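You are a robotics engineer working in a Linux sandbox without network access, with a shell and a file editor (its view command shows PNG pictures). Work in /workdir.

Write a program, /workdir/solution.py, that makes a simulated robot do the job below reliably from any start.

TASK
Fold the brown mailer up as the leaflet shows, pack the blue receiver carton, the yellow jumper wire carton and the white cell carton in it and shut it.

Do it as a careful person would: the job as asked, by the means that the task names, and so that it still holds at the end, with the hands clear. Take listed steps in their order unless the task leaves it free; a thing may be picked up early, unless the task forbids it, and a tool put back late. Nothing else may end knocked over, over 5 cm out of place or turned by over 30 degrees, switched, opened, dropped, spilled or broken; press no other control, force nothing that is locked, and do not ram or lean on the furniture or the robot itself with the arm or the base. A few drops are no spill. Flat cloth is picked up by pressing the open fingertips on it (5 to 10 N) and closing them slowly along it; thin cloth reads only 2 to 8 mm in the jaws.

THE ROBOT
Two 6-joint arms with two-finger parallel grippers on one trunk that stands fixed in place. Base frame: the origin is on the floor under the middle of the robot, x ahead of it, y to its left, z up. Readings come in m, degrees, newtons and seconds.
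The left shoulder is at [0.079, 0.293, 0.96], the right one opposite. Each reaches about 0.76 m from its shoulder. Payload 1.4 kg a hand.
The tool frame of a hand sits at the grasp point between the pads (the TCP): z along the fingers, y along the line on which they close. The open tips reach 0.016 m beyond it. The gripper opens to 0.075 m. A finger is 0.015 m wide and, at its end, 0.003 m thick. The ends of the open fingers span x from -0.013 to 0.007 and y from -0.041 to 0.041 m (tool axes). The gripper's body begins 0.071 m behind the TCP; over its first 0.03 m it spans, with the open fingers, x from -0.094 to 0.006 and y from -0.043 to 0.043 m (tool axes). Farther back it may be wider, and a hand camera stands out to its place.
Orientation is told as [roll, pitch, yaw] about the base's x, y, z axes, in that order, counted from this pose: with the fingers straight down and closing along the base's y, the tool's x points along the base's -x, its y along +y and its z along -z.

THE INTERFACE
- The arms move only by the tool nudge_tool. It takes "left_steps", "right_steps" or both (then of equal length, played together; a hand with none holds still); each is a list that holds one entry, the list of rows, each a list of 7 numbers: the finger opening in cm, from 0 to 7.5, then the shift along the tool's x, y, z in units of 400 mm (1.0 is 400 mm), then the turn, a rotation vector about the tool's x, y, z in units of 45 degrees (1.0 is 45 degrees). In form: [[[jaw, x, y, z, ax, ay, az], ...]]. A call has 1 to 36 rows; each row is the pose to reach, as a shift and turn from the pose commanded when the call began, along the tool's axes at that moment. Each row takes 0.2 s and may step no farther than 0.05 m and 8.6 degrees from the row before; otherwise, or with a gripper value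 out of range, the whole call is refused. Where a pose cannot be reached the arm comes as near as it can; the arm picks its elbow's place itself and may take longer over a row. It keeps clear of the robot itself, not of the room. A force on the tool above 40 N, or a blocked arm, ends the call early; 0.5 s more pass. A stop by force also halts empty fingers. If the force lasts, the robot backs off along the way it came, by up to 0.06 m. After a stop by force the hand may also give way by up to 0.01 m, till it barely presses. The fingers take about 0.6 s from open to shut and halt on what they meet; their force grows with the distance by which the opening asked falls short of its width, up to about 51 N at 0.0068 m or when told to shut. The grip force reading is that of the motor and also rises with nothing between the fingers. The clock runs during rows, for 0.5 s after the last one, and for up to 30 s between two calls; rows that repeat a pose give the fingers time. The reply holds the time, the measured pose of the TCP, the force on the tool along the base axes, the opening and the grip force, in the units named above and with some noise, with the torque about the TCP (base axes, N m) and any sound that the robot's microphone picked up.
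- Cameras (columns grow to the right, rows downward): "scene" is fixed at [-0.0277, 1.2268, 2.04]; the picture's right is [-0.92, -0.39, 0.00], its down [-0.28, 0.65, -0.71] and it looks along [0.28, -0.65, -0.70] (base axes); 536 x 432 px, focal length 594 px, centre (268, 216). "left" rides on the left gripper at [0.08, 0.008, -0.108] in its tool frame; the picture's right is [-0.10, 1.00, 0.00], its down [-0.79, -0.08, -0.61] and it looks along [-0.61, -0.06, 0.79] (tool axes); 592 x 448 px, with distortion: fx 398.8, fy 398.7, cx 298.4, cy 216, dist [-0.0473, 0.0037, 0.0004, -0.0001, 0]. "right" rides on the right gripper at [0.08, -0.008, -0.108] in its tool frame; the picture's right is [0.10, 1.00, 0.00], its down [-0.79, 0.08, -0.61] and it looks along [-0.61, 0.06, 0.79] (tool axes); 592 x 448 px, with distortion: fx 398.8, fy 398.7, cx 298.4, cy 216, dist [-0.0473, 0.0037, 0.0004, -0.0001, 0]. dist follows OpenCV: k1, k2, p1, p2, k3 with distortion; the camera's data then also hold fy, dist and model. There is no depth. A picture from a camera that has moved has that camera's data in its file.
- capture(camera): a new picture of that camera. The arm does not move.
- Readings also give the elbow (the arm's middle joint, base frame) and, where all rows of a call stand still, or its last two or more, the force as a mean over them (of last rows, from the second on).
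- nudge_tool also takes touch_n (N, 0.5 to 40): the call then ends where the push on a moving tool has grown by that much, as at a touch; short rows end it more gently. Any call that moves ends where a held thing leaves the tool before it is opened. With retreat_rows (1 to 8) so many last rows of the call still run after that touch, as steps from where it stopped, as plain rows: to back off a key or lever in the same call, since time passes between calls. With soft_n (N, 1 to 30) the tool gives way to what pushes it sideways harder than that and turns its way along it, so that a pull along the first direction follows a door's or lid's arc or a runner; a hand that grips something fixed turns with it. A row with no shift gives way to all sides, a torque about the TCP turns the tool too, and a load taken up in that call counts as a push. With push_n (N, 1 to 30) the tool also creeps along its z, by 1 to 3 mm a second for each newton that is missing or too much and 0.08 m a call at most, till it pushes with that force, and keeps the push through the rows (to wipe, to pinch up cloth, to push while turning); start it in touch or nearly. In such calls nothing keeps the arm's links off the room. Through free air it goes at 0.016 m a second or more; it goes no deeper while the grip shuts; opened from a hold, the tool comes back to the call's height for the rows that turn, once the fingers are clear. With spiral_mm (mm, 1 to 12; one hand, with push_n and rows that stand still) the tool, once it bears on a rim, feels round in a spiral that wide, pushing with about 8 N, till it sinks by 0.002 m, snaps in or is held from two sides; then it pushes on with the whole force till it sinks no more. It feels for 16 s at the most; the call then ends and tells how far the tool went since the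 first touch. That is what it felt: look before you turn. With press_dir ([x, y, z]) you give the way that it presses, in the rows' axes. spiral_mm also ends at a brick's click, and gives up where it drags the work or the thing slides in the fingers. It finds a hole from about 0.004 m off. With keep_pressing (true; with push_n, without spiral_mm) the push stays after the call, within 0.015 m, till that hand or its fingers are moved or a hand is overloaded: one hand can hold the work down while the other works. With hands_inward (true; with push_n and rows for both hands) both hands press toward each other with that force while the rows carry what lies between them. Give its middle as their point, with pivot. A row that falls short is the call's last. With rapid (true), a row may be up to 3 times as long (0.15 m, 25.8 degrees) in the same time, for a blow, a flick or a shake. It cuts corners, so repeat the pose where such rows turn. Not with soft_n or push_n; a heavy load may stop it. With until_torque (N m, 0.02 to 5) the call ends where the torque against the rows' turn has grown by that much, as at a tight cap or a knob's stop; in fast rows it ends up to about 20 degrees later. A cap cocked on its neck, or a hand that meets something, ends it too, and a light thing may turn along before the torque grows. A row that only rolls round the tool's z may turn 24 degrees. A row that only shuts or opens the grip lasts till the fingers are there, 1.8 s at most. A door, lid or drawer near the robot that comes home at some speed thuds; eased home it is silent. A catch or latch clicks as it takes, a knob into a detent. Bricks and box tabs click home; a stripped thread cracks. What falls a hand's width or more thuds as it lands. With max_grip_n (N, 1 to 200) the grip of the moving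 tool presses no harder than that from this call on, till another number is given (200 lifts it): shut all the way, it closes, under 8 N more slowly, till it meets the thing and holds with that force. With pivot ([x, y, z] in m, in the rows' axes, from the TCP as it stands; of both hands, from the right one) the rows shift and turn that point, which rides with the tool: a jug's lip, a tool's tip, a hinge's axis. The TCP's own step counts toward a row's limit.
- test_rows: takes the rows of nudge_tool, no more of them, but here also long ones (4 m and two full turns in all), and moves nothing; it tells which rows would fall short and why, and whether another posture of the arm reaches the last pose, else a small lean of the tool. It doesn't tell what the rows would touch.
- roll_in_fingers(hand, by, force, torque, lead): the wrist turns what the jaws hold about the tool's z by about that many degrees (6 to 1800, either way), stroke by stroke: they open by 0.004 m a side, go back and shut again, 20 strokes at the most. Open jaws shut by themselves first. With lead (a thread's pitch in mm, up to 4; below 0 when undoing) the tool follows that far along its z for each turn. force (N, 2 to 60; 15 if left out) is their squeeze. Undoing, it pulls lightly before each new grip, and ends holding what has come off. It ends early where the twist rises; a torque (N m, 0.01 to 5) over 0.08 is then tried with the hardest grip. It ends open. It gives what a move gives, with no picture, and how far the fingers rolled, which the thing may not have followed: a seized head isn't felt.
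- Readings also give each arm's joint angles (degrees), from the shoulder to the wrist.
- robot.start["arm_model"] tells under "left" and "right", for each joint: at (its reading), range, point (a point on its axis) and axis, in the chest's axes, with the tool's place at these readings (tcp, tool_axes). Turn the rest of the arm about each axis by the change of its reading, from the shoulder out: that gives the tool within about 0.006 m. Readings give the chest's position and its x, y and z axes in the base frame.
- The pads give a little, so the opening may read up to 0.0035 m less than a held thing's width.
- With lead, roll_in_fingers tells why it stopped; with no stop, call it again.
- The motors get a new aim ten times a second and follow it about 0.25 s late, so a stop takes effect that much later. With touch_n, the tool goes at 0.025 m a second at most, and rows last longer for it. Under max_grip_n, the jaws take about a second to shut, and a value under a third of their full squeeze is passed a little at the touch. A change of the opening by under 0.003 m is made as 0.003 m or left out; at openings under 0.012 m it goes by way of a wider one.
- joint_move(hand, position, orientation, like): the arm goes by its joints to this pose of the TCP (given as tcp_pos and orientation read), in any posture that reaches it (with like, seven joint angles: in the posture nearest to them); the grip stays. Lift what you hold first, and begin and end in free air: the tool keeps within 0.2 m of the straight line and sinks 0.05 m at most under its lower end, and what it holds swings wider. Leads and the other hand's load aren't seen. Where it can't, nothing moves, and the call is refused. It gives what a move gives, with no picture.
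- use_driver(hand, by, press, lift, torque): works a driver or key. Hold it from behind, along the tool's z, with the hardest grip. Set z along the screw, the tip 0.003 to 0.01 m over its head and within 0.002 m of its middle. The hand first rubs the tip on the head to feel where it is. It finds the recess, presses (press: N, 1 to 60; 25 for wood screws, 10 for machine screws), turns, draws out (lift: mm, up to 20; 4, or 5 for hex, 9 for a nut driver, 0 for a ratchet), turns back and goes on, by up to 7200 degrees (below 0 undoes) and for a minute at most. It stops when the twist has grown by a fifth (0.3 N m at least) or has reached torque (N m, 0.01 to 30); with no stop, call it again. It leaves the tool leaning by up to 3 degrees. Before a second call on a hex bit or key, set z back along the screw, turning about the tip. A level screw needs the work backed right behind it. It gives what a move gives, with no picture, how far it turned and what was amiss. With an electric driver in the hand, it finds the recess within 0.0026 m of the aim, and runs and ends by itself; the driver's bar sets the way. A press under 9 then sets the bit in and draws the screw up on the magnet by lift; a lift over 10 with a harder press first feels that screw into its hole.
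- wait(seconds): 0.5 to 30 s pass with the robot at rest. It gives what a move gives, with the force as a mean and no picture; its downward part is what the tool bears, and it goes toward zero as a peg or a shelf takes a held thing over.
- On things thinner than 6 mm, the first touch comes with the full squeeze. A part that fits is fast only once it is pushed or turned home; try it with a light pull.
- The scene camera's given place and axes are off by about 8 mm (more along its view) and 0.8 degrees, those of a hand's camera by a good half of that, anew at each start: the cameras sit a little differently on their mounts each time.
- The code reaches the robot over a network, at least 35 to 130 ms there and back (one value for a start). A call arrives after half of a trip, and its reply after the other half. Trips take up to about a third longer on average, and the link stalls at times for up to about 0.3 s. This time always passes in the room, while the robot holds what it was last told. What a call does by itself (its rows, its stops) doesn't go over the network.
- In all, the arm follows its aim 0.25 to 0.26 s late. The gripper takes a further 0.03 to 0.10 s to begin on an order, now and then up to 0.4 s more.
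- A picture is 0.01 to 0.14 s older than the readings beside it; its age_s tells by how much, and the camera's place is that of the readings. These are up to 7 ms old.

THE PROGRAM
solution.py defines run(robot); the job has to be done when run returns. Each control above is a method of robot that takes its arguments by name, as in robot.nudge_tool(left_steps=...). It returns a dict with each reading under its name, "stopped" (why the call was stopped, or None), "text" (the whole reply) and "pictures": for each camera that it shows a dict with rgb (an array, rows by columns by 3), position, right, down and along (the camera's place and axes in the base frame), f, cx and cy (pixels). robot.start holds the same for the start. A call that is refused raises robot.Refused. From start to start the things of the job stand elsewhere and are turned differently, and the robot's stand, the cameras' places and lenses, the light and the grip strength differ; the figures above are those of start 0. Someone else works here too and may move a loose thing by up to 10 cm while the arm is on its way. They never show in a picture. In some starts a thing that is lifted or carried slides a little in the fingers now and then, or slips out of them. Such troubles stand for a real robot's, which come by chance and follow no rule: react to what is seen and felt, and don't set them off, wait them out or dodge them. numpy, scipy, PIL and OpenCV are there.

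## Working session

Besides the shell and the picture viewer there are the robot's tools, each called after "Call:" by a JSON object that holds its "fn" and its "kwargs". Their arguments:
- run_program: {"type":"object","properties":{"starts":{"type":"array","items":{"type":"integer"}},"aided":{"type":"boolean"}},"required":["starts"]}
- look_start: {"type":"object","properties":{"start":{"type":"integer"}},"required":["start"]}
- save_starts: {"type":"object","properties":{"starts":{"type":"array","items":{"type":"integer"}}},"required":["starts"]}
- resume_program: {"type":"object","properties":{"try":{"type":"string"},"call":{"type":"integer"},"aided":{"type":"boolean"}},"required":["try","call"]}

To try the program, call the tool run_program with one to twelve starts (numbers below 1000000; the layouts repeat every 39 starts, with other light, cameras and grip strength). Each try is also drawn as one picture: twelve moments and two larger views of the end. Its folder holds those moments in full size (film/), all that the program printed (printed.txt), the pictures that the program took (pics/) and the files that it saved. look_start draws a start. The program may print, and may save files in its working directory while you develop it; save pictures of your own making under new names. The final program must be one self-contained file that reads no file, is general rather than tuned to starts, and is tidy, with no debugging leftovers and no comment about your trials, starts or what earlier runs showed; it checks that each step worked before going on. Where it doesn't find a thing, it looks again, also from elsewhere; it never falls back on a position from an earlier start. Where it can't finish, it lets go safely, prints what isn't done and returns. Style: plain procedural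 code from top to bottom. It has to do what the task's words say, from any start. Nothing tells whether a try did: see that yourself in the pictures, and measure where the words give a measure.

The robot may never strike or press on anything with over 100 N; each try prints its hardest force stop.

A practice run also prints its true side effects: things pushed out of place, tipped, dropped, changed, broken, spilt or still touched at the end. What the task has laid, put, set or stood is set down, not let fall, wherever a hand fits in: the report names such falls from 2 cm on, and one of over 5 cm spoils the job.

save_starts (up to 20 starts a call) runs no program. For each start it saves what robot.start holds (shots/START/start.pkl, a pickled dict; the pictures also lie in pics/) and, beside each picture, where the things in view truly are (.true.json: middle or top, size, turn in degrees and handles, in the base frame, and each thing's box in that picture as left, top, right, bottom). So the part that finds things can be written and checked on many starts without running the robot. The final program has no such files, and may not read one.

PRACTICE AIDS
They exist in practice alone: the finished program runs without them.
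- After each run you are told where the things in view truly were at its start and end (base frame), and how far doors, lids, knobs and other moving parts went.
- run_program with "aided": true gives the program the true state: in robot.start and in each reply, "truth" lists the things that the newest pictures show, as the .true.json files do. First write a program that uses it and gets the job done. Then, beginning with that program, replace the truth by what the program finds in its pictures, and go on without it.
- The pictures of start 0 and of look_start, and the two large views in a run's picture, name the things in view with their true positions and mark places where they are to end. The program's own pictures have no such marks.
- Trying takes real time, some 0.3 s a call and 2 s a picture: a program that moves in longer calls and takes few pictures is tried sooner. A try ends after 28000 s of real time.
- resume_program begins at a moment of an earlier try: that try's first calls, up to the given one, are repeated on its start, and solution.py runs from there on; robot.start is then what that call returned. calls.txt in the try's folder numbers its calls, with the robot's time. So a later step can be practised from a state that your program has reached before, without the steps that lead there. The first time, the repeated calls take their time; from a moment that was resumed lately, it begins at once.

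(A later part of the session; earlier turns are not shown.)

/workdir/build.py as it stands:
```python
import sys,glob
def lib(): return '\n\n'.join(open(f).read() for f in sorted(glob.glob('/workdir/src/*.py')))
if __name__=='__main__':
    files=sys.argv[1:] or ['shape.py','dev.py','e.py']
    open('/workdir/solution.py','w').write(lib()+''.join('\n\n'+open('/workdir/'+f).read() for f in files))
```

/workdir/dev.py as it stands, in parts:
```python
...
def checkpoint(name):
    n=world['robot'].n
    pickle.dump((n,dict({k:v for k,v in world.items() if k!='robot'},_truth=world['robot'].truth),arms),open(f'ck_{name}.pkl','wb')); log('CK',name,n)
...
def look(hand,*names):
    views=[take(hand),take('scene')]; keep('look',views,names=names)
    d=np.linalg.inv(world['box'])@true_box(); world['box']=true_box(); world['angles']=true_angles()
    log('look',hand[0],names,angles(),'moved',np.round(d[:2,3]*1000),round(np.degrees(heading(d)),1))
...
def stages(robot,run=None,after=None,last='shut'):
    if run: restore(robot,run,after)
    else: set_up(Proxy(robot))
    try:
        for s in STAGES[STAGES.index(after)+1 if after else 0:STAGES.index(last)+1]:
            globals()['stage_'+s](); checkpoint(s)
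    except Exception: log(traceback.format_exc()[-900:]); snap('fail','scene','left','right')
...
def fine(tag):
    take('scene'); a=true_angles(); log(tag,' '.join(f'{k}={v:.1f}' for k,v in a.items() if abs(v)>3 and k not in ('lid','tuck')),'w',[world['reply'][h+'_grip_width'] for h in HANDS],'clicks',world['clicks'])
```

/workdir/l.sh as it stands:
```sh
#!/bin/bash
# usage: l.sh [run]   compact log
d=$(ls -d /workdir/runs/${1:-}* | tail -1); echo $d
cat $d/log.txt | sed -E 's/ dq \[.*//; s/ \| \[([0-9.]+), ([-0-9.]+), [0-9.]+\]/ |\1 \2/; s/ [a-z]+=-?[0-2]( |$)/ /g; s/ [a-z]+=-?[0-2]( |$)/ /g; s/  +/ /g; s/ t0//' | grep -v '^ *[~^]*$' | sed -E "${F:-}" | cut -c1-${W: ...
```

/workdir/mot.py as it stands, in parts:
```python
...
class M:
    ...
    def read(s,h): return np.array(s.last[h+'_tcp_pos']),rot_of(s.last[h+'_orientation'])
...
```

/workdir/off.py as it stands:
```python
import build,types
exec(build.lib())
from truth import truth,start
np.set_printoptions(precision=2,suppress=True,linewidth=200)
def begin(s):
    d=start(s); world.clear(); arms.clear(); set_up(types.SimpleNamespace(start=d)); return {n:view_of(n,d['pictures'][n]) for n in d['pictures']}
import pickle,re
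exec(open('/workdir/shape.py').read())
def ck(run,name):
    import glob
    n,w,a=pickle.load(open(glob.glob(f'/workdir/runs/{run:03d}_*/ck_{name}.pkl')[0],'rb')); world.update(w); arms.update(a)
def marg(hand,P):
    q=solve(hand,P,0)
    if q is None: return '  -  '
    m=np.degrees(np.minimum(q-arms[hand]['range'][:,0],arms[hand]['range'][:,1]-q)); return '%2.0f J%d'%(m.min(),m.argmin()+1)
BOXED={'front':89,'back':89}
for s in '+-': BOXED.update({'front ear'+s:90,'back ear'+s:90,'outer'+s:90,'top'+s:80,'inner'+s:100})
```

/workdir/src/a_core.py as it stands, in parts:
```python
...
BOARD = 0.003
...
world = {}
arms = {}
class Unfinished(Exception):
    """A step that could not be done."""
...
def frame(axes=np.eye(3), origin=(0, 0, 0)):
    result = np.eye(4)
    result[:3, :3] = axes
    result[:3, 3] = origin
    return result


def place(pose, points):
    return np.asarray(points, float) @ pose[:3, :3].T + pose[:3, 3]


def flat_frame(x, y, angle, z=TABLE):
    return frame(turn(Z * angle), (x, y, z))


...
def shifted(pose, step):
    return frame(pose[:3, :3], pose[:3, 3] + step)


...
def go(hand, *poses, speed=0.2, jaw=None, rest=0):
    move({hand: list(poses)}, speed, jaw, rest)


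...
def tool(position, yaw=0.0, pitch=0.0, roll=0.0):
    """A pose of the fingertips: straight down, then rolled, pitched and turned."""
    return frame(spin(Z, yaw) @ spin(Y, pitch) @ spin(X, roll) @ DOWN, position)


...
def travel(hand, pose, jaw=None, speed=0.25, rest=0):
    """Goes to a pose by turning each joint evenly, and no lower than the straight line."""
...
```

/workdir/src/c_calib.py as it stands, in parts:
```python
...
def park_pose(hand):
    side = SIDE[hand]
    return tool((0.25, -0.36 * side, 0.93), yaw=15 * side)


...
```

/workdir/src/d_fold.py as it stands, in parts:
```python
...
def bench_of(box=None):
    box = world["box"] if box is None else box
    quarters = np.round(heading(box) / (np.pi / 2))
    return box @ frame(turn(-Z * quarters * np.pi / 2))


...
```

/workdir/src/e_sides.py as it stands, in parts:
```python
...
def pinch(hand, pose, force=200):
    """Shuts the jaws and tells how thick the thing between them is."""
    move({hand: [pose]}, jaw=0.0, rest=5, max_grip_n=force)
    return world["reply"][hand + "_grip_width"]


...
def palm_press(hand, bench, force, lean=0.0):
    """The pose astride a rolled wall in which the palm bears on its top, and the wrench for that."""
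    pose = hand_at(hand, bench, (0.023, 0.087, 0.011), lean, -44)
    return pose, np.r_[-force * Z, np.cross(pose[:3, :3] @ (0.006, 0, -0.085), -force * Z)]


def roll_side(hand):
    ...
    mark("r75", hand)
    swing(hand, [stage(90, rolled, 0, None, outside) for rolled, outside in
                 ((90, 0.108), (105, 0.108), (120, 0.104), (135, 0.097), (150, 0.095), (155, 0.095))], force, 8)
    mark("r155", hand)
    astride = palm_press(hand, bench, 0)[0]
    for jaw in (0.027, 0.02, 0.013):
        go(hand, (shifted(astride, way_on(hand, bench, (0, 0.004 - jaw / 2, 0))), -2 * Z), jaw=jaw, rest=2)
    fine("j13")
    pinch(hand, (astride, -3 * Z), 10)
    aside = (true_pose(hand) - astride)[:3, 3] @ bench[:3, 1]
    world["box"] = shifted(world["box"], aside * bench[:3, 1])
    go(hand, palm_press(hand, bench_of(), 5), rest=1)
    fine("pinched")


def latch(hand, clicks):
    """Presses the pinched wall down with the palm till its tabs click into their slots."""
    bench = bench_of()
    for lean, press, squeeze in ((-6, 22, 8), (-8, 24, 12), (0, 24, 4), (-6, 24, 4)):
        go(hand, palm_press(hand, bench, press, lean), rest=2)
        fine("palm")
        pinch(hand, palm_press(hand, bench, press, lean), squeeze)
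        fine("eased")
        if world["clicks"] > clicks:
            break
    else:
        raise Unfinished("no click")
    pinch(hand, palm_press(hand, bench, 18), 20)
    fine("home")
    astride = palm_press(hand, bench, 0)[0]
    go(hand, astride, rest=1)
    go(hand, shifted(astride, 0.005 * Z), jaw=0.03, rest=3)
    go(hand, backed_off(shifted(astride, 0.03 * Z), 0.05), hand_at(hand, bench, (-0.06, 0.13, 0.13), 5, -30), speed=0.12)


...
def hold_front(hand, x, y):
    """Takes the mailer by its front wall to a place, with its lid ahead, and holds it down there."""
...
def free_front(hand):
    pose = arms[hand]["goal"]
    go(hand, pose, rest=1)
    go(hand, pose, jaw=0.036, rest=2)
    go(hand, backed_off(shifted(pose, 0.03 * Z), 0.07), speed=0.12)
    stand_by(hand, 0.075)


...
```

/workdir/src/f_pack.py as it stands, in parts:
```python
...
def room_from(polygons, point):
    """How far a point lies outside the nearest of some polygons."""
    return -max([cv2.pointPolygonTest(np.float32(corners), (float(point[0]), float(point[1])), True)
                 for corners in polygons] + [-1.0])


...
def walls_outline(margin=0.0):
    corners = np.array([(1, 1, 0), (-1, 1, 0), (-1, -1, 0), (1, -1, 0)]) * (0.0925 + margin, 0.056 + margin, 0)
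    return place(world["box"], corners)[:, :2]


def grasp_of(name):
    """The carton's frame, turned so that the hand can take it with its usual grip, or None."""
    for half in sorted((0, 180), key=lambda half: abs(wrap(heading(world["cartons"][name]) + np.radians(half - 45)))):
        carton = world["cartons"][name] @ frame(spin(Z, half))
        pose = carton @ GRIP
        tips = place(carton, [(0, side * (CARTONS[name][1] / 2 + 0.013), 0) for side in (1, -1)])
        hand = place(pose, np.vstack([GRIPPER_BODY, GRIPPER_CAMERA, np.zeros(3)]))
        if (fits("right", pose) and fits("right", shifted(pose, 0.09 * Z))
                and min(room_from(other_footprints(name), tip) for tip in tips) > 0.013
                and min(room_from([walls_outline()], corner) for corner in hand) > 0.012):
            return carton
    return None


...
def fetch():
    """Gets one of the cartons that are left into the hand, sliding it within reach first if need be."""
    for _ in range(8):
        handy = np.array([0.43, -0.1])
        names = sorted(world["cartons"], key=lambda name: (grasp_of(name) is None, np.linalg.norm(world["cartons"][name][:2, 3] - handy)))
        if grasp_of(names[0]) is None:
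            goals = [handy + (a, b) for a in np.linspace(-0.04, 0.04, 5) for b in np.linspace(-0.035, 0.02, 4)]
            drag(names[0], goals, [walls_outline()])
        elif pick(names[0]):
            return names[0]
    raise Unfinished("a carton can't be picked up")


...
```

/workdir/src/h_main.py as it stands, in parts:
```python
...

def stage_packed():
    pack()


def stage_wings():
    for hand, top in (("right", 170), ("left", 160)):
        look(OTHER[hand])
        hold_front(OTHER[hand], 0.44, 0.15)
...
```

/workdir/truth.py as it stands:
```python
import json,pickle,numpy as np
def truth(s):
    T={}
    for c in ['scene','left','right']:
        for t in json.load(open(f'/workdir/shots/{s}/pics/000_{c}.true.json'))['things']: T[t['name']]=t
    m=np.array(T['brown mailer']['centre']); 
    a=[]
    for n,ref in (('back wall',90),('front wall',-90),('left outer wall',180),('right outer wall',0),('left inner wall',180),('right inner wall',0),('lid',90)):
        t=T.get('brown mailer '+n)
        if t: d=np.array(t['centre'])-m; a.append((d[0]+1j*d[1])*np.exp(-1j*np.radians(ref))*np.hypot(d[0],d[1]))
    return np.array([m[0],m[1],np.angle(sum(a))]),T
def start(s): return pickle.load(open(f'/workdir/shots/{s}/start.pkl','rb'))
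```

```bash
cd /workdir && python3 - <<'E'
p='src/e_sides.py'; s=open(p).read()
s=s.replace("pinch(hand, (astride, -3 * Z), 10)","pinch(hand, astride)")
a=s.index("    for lean, press, squeeze in"); b=s.index("""    else:
        raise Unfinished("no click")""")
s=s[:a]+'''    for lean, press, squeeze in ((-5, 20, 10), (-7, 23, 14), (-2, 23, 5), (-5, 23, 8)):
        pinch(hand, palm_press(hand, bench, 0))
        fine("hard")
        go(hand, palm_press(hand, bench, press, lean), rest=2)
        fine("palm")
        pinch(hand, palm_press(hand, bench, press, lean), squeeze)
        fine("eased")
        if world["clicks"] > clicks:
            break
'''+s[b:]
open(p,'w').write(s)
p='dev.py'; s=open(p).read()
s=s.replace("if abs(v)>3 and k not in ('lid','tuck')","if abs(v)>3 and k[:3] in ('top','inn','bac') and 'ear' not in k")
open(p,'w').write(s)
E
cat > e.py <<'E'
def run(robot): stages(robot,74,'right')
E
python3 build.py
```

```text
(no output)
```

Call:
{"fn": "resume_program", "kwargs": {"try": "074_start2", "call": 297, "aided": true}}

```text
start 2: the program ran to its end; ended at 873 s after 128 calls; force stops 0; side effects: spare wires is still touched; picture: runs/075_start2/film.png
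truly, at the start (base frame, m): brown mailer middle [0.432, 0.118, 0.741], turned -93.0 degrees; blue receiver carton middle [0.301, -0.089, 0.748], turned 82.0 degrees; brown mailer inside top [0.436, 0.118, 0.743], turned -93.0 degrees; yellow jumper wire carton middle [0.376, -0.183, 0.748], turned 23.0 degrees; white cell carton middle [0.542, -0.108, 0.749], turned 130.0 degrees; brown mailer front wall middle [0.347, 0.122, 0.741], turned to 0.0 degrees (shut 90.0, open 0.0); brown mailer right inner wall middle [0.423, -0.073, 0.741], turned to 0.0 degrees (shut 90.0, open 0.0); brown mailer left front ear middle [0.354, 0.233, 0.741], turned to -0.0 degrees (shut 90.0, open 0.0); brown mailer right front ear middle [0.343, 0.011, 0.741], turned to -0.0 degrees (shut 90.0, open 0.0); brown mailer right wall top middle [0.424, -0.039, 0.741], turned to 0.0 degrees (shut 90.0, open 0.0); brown mailer left outer wall middle [0.438, 0.24, 0.741], turned to -0.0 degrees (shut 90.0, open 0.0); brown mailer right outer wall middle [0.426, -0.004, 0.741], turned to -0.0 degrees (shut 90.0, open 0.0); brown mailer left wall top middle [0.44, 0.275, 0.741], turned to 0.0 degrees (shut 90.0, open 0.0); brown mailer back wall middle [0.518, 0.114, 0.741], turned to -0.0 degrees (shut 90.0, open 0.0); brown mailer left inner wall middle [0.442, 0.309, 0.741], turned to 0.0 degrees (shut 90.0, open 0.0); brown mailer right back ear middle [0.511, 0.003, 0.741], turned to 0.0 degrees (shut 90.0, open 0.0)
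truly, at the end (base frame, m): brown mailer middle [0.42, 0.129, 0.741], turned -96.0 degrees; blue receiver carton middle [0.31, -0.14, 0.748], turned 78.0 degrees; brown mailer inside top [0.424, 0.129, 0.743], turned -96.0 degrees; yellow jumper wire carton middle [0.381, -0.181, 0.834], turned 23.0 degrees; white cell carton middle [0.555, -0.147, 0.749], turned 125.0 degrees; brown mailer left lid wing middle [0.486, 0.226, 0.857], turned to -0.4 degrees (shut 90.0, open 0.0); brown mailer left wall top middle [0.429, 0.217, 0.805], turned to 89.6 degrees (shut 90.0, open 0.0); brown mailer left outer wall middle [0.429, 0.22, 0.773], turned to 89.6 degrees (shut 90.0, open 0.0); brown mailer right lid wing middle [0.465, 0.021, 0.857], turned to -0.9 degrees (shut 90.0, open 0.0); brown mailer left inner wall middle [0.428, 0.213, 0.774], turned to 89.8 degrees (shut 90.0, open 0.0); brown mailer right wall top middle [0.411, 0.042, 0.805], turned to 85.1 degrees (shut 90.0, open 0.0); brown mailer right outer wall middle [0.411, 0.039, 0.773], turned to 89.6 degrees (shut 90.0, open 0.0); brown mailer left back ear middle [0.459, 0.213, 0.772], turned to 89.5 degrees (shut 90.0, open 0.0); brown mailer right back ear middle [0.441, 0.039, 0.772], turned to 89.5 degrees (shut 90.0, open 0.0); brown mailer right inner wall middle [0.411, 0.046, 0.774], turned to 94.2 degrees (shut 90.0, open 0.0); brown mailer tuck flap middle [0.477, 0.123, 0.937], turned to 0.5 degrees (shut 90.0, open 0.0)
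truly, parts that move: brown mailer front wall turns from 90 (shut) to 0 (open) degrees: 0 at the start, 0 to 89.1 on the way, 89.1 at the end; brown mailer right inner wall turns from 90 (shut) to 0 (open) degrees: 0 at the start, 0 to 107.2 on the way, 94.2 at the end; brown mailer left front ear turns from 90 (shut) to 0 (open) degrees: -0 at the start, -1.1 to 147.1 on the way, 89.5 at the end; brown mailer right front ear turns from 90 (shut) to 0 (open) degrees: -0 at the start, -1.1 to 145.7 on the way, 89.5 at the end; brown mailer right wall top turns from 90 (shut) to 0 (open) degrees: 0 at the start, -0.1 to 99 on the way, 85.1 at the end; brown mailer left outer wall turns from 90 (shut) to 0 (open) degrees: -0 at the start, -0 to 90.4 on the way, 89.6 at the end; brown mailer right outer wall turns from 90 (shut) to 0 (open) degrees: -0 at the start, -0 to 90.4 on the way, 89.6 at the end; brown mailer left wall top turns from 90 (shut) to 0 (open) degrees: 0 at the start, -0.1 to 98.5 on the way, 89.6 at the end
```

```bash
cd /workdir && cat > lg.sh <<'E'
#!/bin/bash
F='/^ [lr] at/d; s/ rbe=(89|90)//; s/ rfe=(89|90)//; s/ lbe=(89|90)//; s/ lfe=(89|90)//; s/ row=90//; s/ low=90//; s/; the commanded pose.*//; /^ File|^ [a-z_]+\(|^ raise|^Trace/d' W=${W:-180} N=${N:-200} /workdir/l.sh $1
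E
chmod +x lg.sh; ./lg.sh
```

```text
/workdir/runs/075_start2
front 0.0024
look l ('back',) bw=88 fw=89 riw=94 rwt=85 |0.418 0.122 -91.0 moved [2. 1.] -0.0
flap bw=88 fw=89 lbe=156 riw=94 rwt=85 |0.418 0.122 -92.0
look l ('back', 'back ear-') bw=88 fw=89 lbe=94 riw=94 rwt=85 |0.419 0.122 -92.0 moved [-0. 1.] -0.5
flap bw=88 fw=89 lbe=94 lfe=143 riw=94 rwt=85 |0.42 0.122 -92.0
look l ('back', 'back ear-', 'front ear-') bw=88 fw=89 lbe=94 lfe=88 riw=94 rwt=85 |0.419 0.123 -92.0 moved [-1. -0.] -0.0
CK ears- 352
let bw=88 fw=89 low=39 riw=94 rwt=85 |0.42 0.123 -92.0
r75 fw=89 lbe=94 liw=11 lwt=68 riw=94 rwt=85 |0.42 0.123 -92.0
r155 bw=88 fw=89 liw=57 lwt=98 riw=94 rwt=85 |0.42 0.123 -92.0
j13 back=88.5 top+=85.2 inner+=94.2 top-=71.4 inner-=101.1 w [0.0159, 0.0024] clicks 2
pinched back=88.5 top+=85.2 inner+=94.2 top-=73.2 inner-=107.1 w [0.0084, 0.0024] clicks 2
CK astride- 390
hard back=87.8 top+=85.2 inner+=94.2 top-=73.0 inner-=107.2 w [0.0084, 0.0744] clicks 2
palm back=87.8 top+=85.2 inner+=94.2 top-=75.6 inner-=104.7 w [0.009, 0.0744] clicks 2
 ! 399 heard: click, click
eased back=87.9 top+=85.2 inner+=94.2 top-=90.1 inner-=90.4 w [0.0102, 0.0744] clicks 4
home back=88.8 top+=85.2 inner+=94.2 top-=90.7 inner-=89.8 w [0.0093, 0.0744] clicks 4
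look l ('outer-', 'inner-') fw=89 liw=90 lwt=90 riw=94 rwt=85 |0.42 0.129 -96.0 moved [-6. 1.] -3.8
CK left 408
carton yellow [ 0.3775 -0.1777] moved [0. 0.] 0
picked yellow 0.0375
<run_path>.Hindered: a pose was out of reach
fail fw=89 liw=90 lwt=90 riw=94 rwt=85 |0.42 0.129 -96.0
```

```bash
cd /workdir && cat > o1.py <<'E'
from off import *
ck(75,'left')
print(np.degrees(arms['right']['range']))
for xy,yaw in (((0.42,0.129),-96),((0.42,0.129),-90),((0.44,0.15),-90),((0.42,0.08),-90),((0.44,0.05),-90)):
  box=flat_frame(*xy,np.radians(yaw)); world['box']=box; b=bench_of()
  for pitch in (-30,-20,-10):
    G=tool((0.002,0,0.007),0,pitch)
    print(xy,yaw,pitch,[marg('right',shifted(b@frame(origin=(0.002,a,BOARD))@G,h*Z)) for a in (0.03,-0.03) for h in (0,0.05,0.09)])
E
python3 o1.py; tail -12 runs/075*/log.txt
```

```text
[[-148.  173.]
 [ -88.  118.]
 [   2.  175.]
 [ -88.   88.]
 [   2.  178.]
 [-118.  118.]]
(0.42, 0.129) -96 -30 ['  -  ', '  -  ', '  -  ', '49 J4', '41 J4', '33 J4']
(0.42, 0.129) -96 -20 ['  -  ', '  -  ', '  -  ', '35 J4', '26 J4', '17 J4']
(0.42, 0.129) -96 -10 ['  -  ', '  -  ', '  -  ', '  -  ', '  -  ', '  -  ']
(0.42, 0.129) -90 -30 ['24 J3', '  -  ', '  -  ', '53 J4', '45 J4', '38 J4']
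(0.42, 0.129) -90 -20 ['  -  ', '  -  ', '  -  ', '38 J4', '29 J4', '20 J4']
(0.42, 0.129) -90 -10 ['  -  ', '  -  ', '  -  ', '  -  ', '  -  ', '  -  ']
(0.44, 0.15) -90 -30 ['  -  ', '  -  ', '  -  ', '45 J4', '37 J4', '28 J4']
(0.44, 0.15) -90 -20 ['  -  ', '  -  ', '  -  ', '  -  ', '  -  ', '  -  ']
(0.44, 0.15) -90 -10 ['  -  ', '  -  ', '  -  ', '  -  ', '  -  ', '  -  ']
(0.42, 0.08) -90 -30 ['51 J4', '43 J4', '35 J4', '63 J4', '55 J4', '48 J4']
(0.42, 0.08) -90 -20 ['34 J4', '25 J4', '  -  ', '49 J4', '41 J4', '33 J4']
(0.42, 0.08) -90 -10 ['  -  ', '  -  ', '  -  ', '33 J4', '25 J4', '16 J4']
(0.44, 0.05) -90 -30 ['55 J4', '48 J4', '40 J4', '67 J4', '58 J4', '51 J4']
(0.44, 0.05) -90 -20 ['39 J4', '30 J4', '21 J4', '52 J4', '44 J4', '36 J4']
(0.44, 0.05) -90 -10 ['  -  ', '  -  ', '  -  ', '35 J4', '27 J4', '18 J4']
    ~~~~^^
  File "solution.py", line 1311, in pack
    set_down(fetch(), across)
    ~~~~~~~~^^^^^^^^^^^^^^^^^
  File "solution.py", line 1269, in set_down
    travel("right", shifted(pose, 0.09 * Z), speed=0.2, rest=1)
    ~~~~~~^^^^^^^^^^^^^^^^^^^^^^^^^^^^^^^^^^^^^^^^^^^^^^^^^^^^^
  File "solution.py", line 360, in travel
    raise Hindered("a pose was out of reach")
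<run_path>.Hindered: a pose was out of reach

fail fw=89 lbe=90 liw=90 low=90 lwt=90 rbe=90 riw=94 rlwg=-1 row=90 rwt=85 | [0.42, 0.129, 0.741] -96.0 t0
```

```bash
cd /workdir && python3 - <<'E'
p='src/h_main.py'; s=open(p).read()
s=s.replace('''def stage_packed():
''','''def stage_packed():
    hold_front("left", 0.42, 0.07)
    free_front("left")
    look("left")
    travel("left", park_pose("left"))
    checkpoint("middle")
''')
open(p,'w').write(s)
p='src/f_pack.py'; s=open(p).read()
s=s.replace('''def grasp_of(name):''','''def lid_outline():
    return place(world["box"], [(0.135, 0.05, 0), (0.135, 0.07, 0), (-0.135, 0.07, 0), (-0.135, 0.05, 0)])[:, :2]


def grasp_of(name):''')
s=s.replace("room_from([walls_outline()], corner)","room_from([walls_outline(), lid_outline()], corner)")
s=s.replace("handy = np.array([0.43, -0.1])","handy = np.array([0.4, -0.125])")
open(p,'w').write(s)
E
cat > e.py <<'E'
def run(robot): stages(robot,75,'left')
E
python3 build.py
```

```text
(no output)
```

Call:
{"fn": "resume_program", "kwargs": {"try": "075_start2", "call": 408, "aided": true}}

```text
start 2: the program ran to its end; ended at 1341 s after 289 calls; force stops 0; side effects: none; picture: runs/076_start2/film.png
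truly, at the start (base frame, m): brown mailer middle [0.432, 0.118, 0.741], turned -93.0 degrees; blue receiver carton middle [0.301, -0.089, 0.748], turned 82.0 degrees; brown mailer inside top [0.436, 0.118, 0.743], turned -93.0 degrees; yellow jumper wire carton middle [0.376, -0.183, 0.748], turned 23.0 degrees; white cell carton middle [0.542, -0.108, 0.749], turned 130.0 degrees; brown mailer front wall middle [0.347, 0.122, 0.741], turned to 0.0 degrees (shut 90.0, open 0.0); brown mailer right inner wall middle [0.423, -0.073, 0.741], turned to 0.0 degrees (shut 90.0, open 0.0); brown mailer left front ear middle [0.354, 0.233, 0.741], turned to -0.0 degrees (shut 90.0, open 0.0); brown mailer right front ear middle [0.343, 0.011, 0.741], turned to -0.0 degrees (shut 90.0, open 0.0); brown mailer right wall top middle [0.424, -0.039, 0.741], turned to 0.0 degrees (shut 90.0, open 0.0); brown mailer left outer wall middle [0.438, 0.24, 0.741], turned to -0.0 degrees (shut 90.0, open 0.0); brown mailer right outer wall middle [0.426, -0.004, 0.741], turned to -0.0 degrees (shut 90.0, open 0.0); brown mailer left wall top middle [0.44, 0.275, 0.741], turned to 0.0 degrees (shut 90.0, open 0.0); brown mailer back wall middle [0.518, 0.114, 0.741], turned to -0.0 degrees (shut 90.0, open 0.0); brown mailer left inner wall middle [0.442, 0.309, 0.741], turned to 0.0 degrees (shut 90.0, open 0.0); brown mailer right back ear middle [0.511, 0.003, 0.741], turned to 0.0 degrees (shut 90.0, open 0.0)
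truly, at the end (base frame, m): brown mailer middle [0.453, 0.149, 0.741], turned -89.0 degrees; brown mailer left wall top middle [0.452, 0.237, 0.805], turned to 89.1 degrees (shut 90.0, open 0.0); brown mailer left lid wing middle [0.451, 0.227, 0.783], turned to 93.7 degrees (shut 90.0, open 0.0); brown mailer left outer wall middle [0.452, 0.24, 0.773], turned to 89.6 degrees (shut 90.0, open 0.0); brown mailer tuck flap middle [0.402, 0.148, 0.781], turned to 92.7 degrees (shut 90.0, open 0.0); brown mailer front wall middle [0.399, 0.148, 0.773], turned to 89.3 degrees (shut 90.0, open 0.0); brown mailer lid middle [0.454, 0.149, 0.807], turned to 86.8 degrees (shut 90.0, open 0.0); brown mailer back wall middle [0.507, 0.15, 0.773], turned to 91.0 degrees (shut 90.0, open 0.0); brown mailer right lid wing middle [0.454, 0.083, 0.787], turned to 124.2 degrees (shut 90.0, open 0.0); brown mailer right wall top middle [0.455, 0.062, 0.805], turned to 85.3 degrees (shut 90.0, open 0.0); brown mailer right inner wall middle [0.455, 0.065, 0.774], turned to 94.1 degrees (shut 90.0, open 0.0); brown mailer right outer wall middle [0.455, 0.058, 0.773], turned to 89.6 degrees (shut 90.0, open 0.0); top left desk drawer middle [0.001, -0.456, 0.618], slid to 0.0 (shut 0.0, open 0.33)
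truly, parts that move: brown mailer front wall turns from 90 (shut) to 0 (open) degrees: 0 at the start, 0 to 91.2 on the way, 89.3 at the end; brown mailer right inner wall turns from 90 (shut) to 0 (open) degrees: 0 at the start, 0 to 94.2 on the way, 94.1 at the end; brown mailer left front ear turns from 90 (shut) to 0 (open) degrees: -0 at the start, -0.9 to 147.1 on the way, 89.5 at the end; brown mailer right front ear turns from 90 (shut) to 0 (open) degrees: -0 at the start, -0 to 89.5 on the way, 89.5 at the end; brown mailer right wall top turns from 90 (shut) to 0 (open) degrees: 0 at the start, 0 to 85.3 on the way, 85.3 at the end; brown mailer left outer wall turns from 90 (shut) to 0 (open) degrees: -0 at the start, -0 to 90.4 on the way, 89.6 at the end; brown mailer right outer wall turns from 90 (shut) to 0 (open) degrees: -0 at the start, -0 to 90.4 on the way, 89.6 at the end; brown mailer left wall top turns from 90 (shut) to 0 (open) degrees: 0 at the start, -0.1 to 98.5 on the way, 89.1 at the end
```

```bash
cd /workdir && ./lg.sh
```

```text
/workdir/runs/076_start2
front 0.0027
look l () bw=89 fw=89 liw=90 lwt=90 riw=94 rwt=85 |0.43 0.064 -91.0 moved [-1. 5.] 0.5
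CK middle 422
carton yellow [ 0.3775 -0.1777] moved [0. 0.] 0
picked yellow 0.0375
down bw=90 fw=89 lwt=90 riw=94 rwt=85 |0.435 0.105 -76.0
packed bw=90 fw=89 lwt=90 riw=94 rwt=85 |0.437 0.106 -77.0
 blue [-179. -211.] 155 0.748 0 age 0
 yellow [ -3. -13.] -11 0.751 0 age 0
 white [ 58. -274.] -158 0.749 0 age 0
carton white [ 0.5555 -0.1371] moved [0. 0.] 0
picked white 0.0354
down bw=90 fw=90 lwt=90 riw=94 rwt=85 |0.436 0.086 -79.0
packed bw=90 fw=90 lwt=90 riw=94 rwt=85 |0.438 0.088 -79.0
 blue [-169. -199.] 157 0.748 0 age 0
 yellow [-1. -9.] -12 0.751 0 age 0
 white [-16. -49.] 170 0.752 0 age 0
spread bw=90 fw=90 lwt=90 riw=94 rwt=85 |0.439 0.084 -78.0
 blue [-172. -193.] 156 0.748 0 age 0
 yellow [-1. -8.] -12 0.751 0 age 0
 white [-20. -60.] 172 0.752 0 age 0
drag blue [ 0.3104 -0.1365 0.757 ] [ 0.36 -0.1417 0.757 ]
carton blue [ 0.3636 -0.1411] moved [-3. -1.] 5
carton blue [ 0.3636 -0.1411] moved [0. 0.] 0
picked blue 0.0411
down bw=90 fw=90 lwt=90 riw=94 rwt=85 |0.439 0.084 -78.0
packed bw=90 fw=90 lwt=89 riw=94 rwt=85 |0.437 0.082 -79.0
 blue [-10. -19.] 170 0.767 0 age 0
 yellow [ -2. -14.] -10 0.751 0 age 0
 white [-22. -64.] 180 0.752 0 age 0
CK packed 535
look l () bw=90 fw=90 lwt=89 riw=94 rwt=85 |0.437 0.082 -79.0 moved [-17. 7.] 12.0
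front 0.0027
look r () bw=90 fw=90 liw=90 lwt=89 riw=94 rwt=85 |0.448 0.145 -91.0 moved [-2. 1.] -0.0
flap bw=89 fw=89 liw=90 lwt=89 ld=-3 riw=94 rlwg=153 rwt=85 |0.449 0.145 -91.0
look r ('lid', 'wing+') bw=89 fw=89 liw=90 lwt=89 riw=94 rlwg=93 rwt=85 |0.449 0.145 -91.0 moved [-0. 1.] 0.5
look r () bw=89 fw=89 liw=90 lwt=89 riw=94 rlwg=93 rwt=85 |0.449 0.145 -91.0 moved [-0. -0.] 0.0
front 0.0027
look l () bw=89 fw=89 liw=90 lwt=89 riw=94 rlwg=93 rwt=85 |0.447 0.142 -91.0 moved [ 1. -0.] 0.2
flap fw=89 liw=90 llwg=156 lwt=89 ld=-4 riw=94 rwt=85 |0.447 0.143 -91.0
look l ('lid', 'wing-') bw=89 fw=89 liw=90 llwg=94 lwt=89 riw=94 rlwg=93 rwt=85 |0.447 0.144 -91.0 moved [-2. -0.] 0.1
CK wings 619
look l () bw=89 fw=89 liw=90 llwg=94 lwt=89 riw=94 rlwg=93 rwt=85 |0.447 0.144 -91.0 moved [-0. 0.] -0.0
look r () bw=89 fw=89 liw=90 llwg=94 lwt=89 riw=94 rlwg=93 rwt=85 |0.447 0.144 -91.0 moved [-0. 0.] 0.1
0.0021
tuck bw=89 fw=89 liw=90 llwg=94 lwt=89 ld=4 riw=94 rlwg=93 rwt=85 tf=91 |0.451 0.146 -88.0
look r ('lid', 'tuck') bw=90 fw=89 liw=90 llwg=94 lwt=89 riw=94 rlwg=93 rwt=85 tf=47 |0.451 0.146 -89.0 moved [-2. 4.] 2.5
CK tuck 645
look r () bw=90 fw=89 liw=90 llwg=94 lwt=89 riw=94 rlwg=93 rwt=85 tf=47 |0.451 0.145 -89.0 moved [ 0. -0.] -0.1
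look l ('lid', 'tuck') bw=90 fw=89 liw=90 llwg=94 lwt=89 riw=94 rlwg=93 rwt=85 tf=47 |0.452 0.148 -89.0 moved [-3. 1.] -0.3
l38 bw=91 fw=90 liw=90 llwg=94 lwt=89 ld=31 riw=94 rlwg=93 rwt=85 tf=115 |0.452 0.148 -89.0
l55 bw=91 fw=90 liw=90 llwg=94 lwt=89 ld=49 riw=94 rlwg=93 rwt=85 tf=121 |0.452 0.148 -89.0
l59 bw=91 fw=90 liw=90 llwg=94 lwt=89 ld=54 riw=94 rlwg=93 rwt=85 tf=122 |0.452 0.148 -89.0
l63 bw=91 fw=90 liw=90 llwg=94 lwt=89 ld=60 riw=94 rlwg=93 rwt=85 tf=125 |0.452 0.148 -89.0
pressed bw=91 fw=90 liw=90 llwg=94 lwt=89 ld=79 riw=94 rlwg=93 rwt=85 tf=99 |0.452 0.148 -89.0
look l ('lid',) bw=91 fw=89 liw=90 llwg=94 lwt=89 ld=87 riw=94 rlwg=124 rwt=85 tf=93 |0.453 0.149 -89.0 moved [-1. 1.] 0.1
CK shut 697
```

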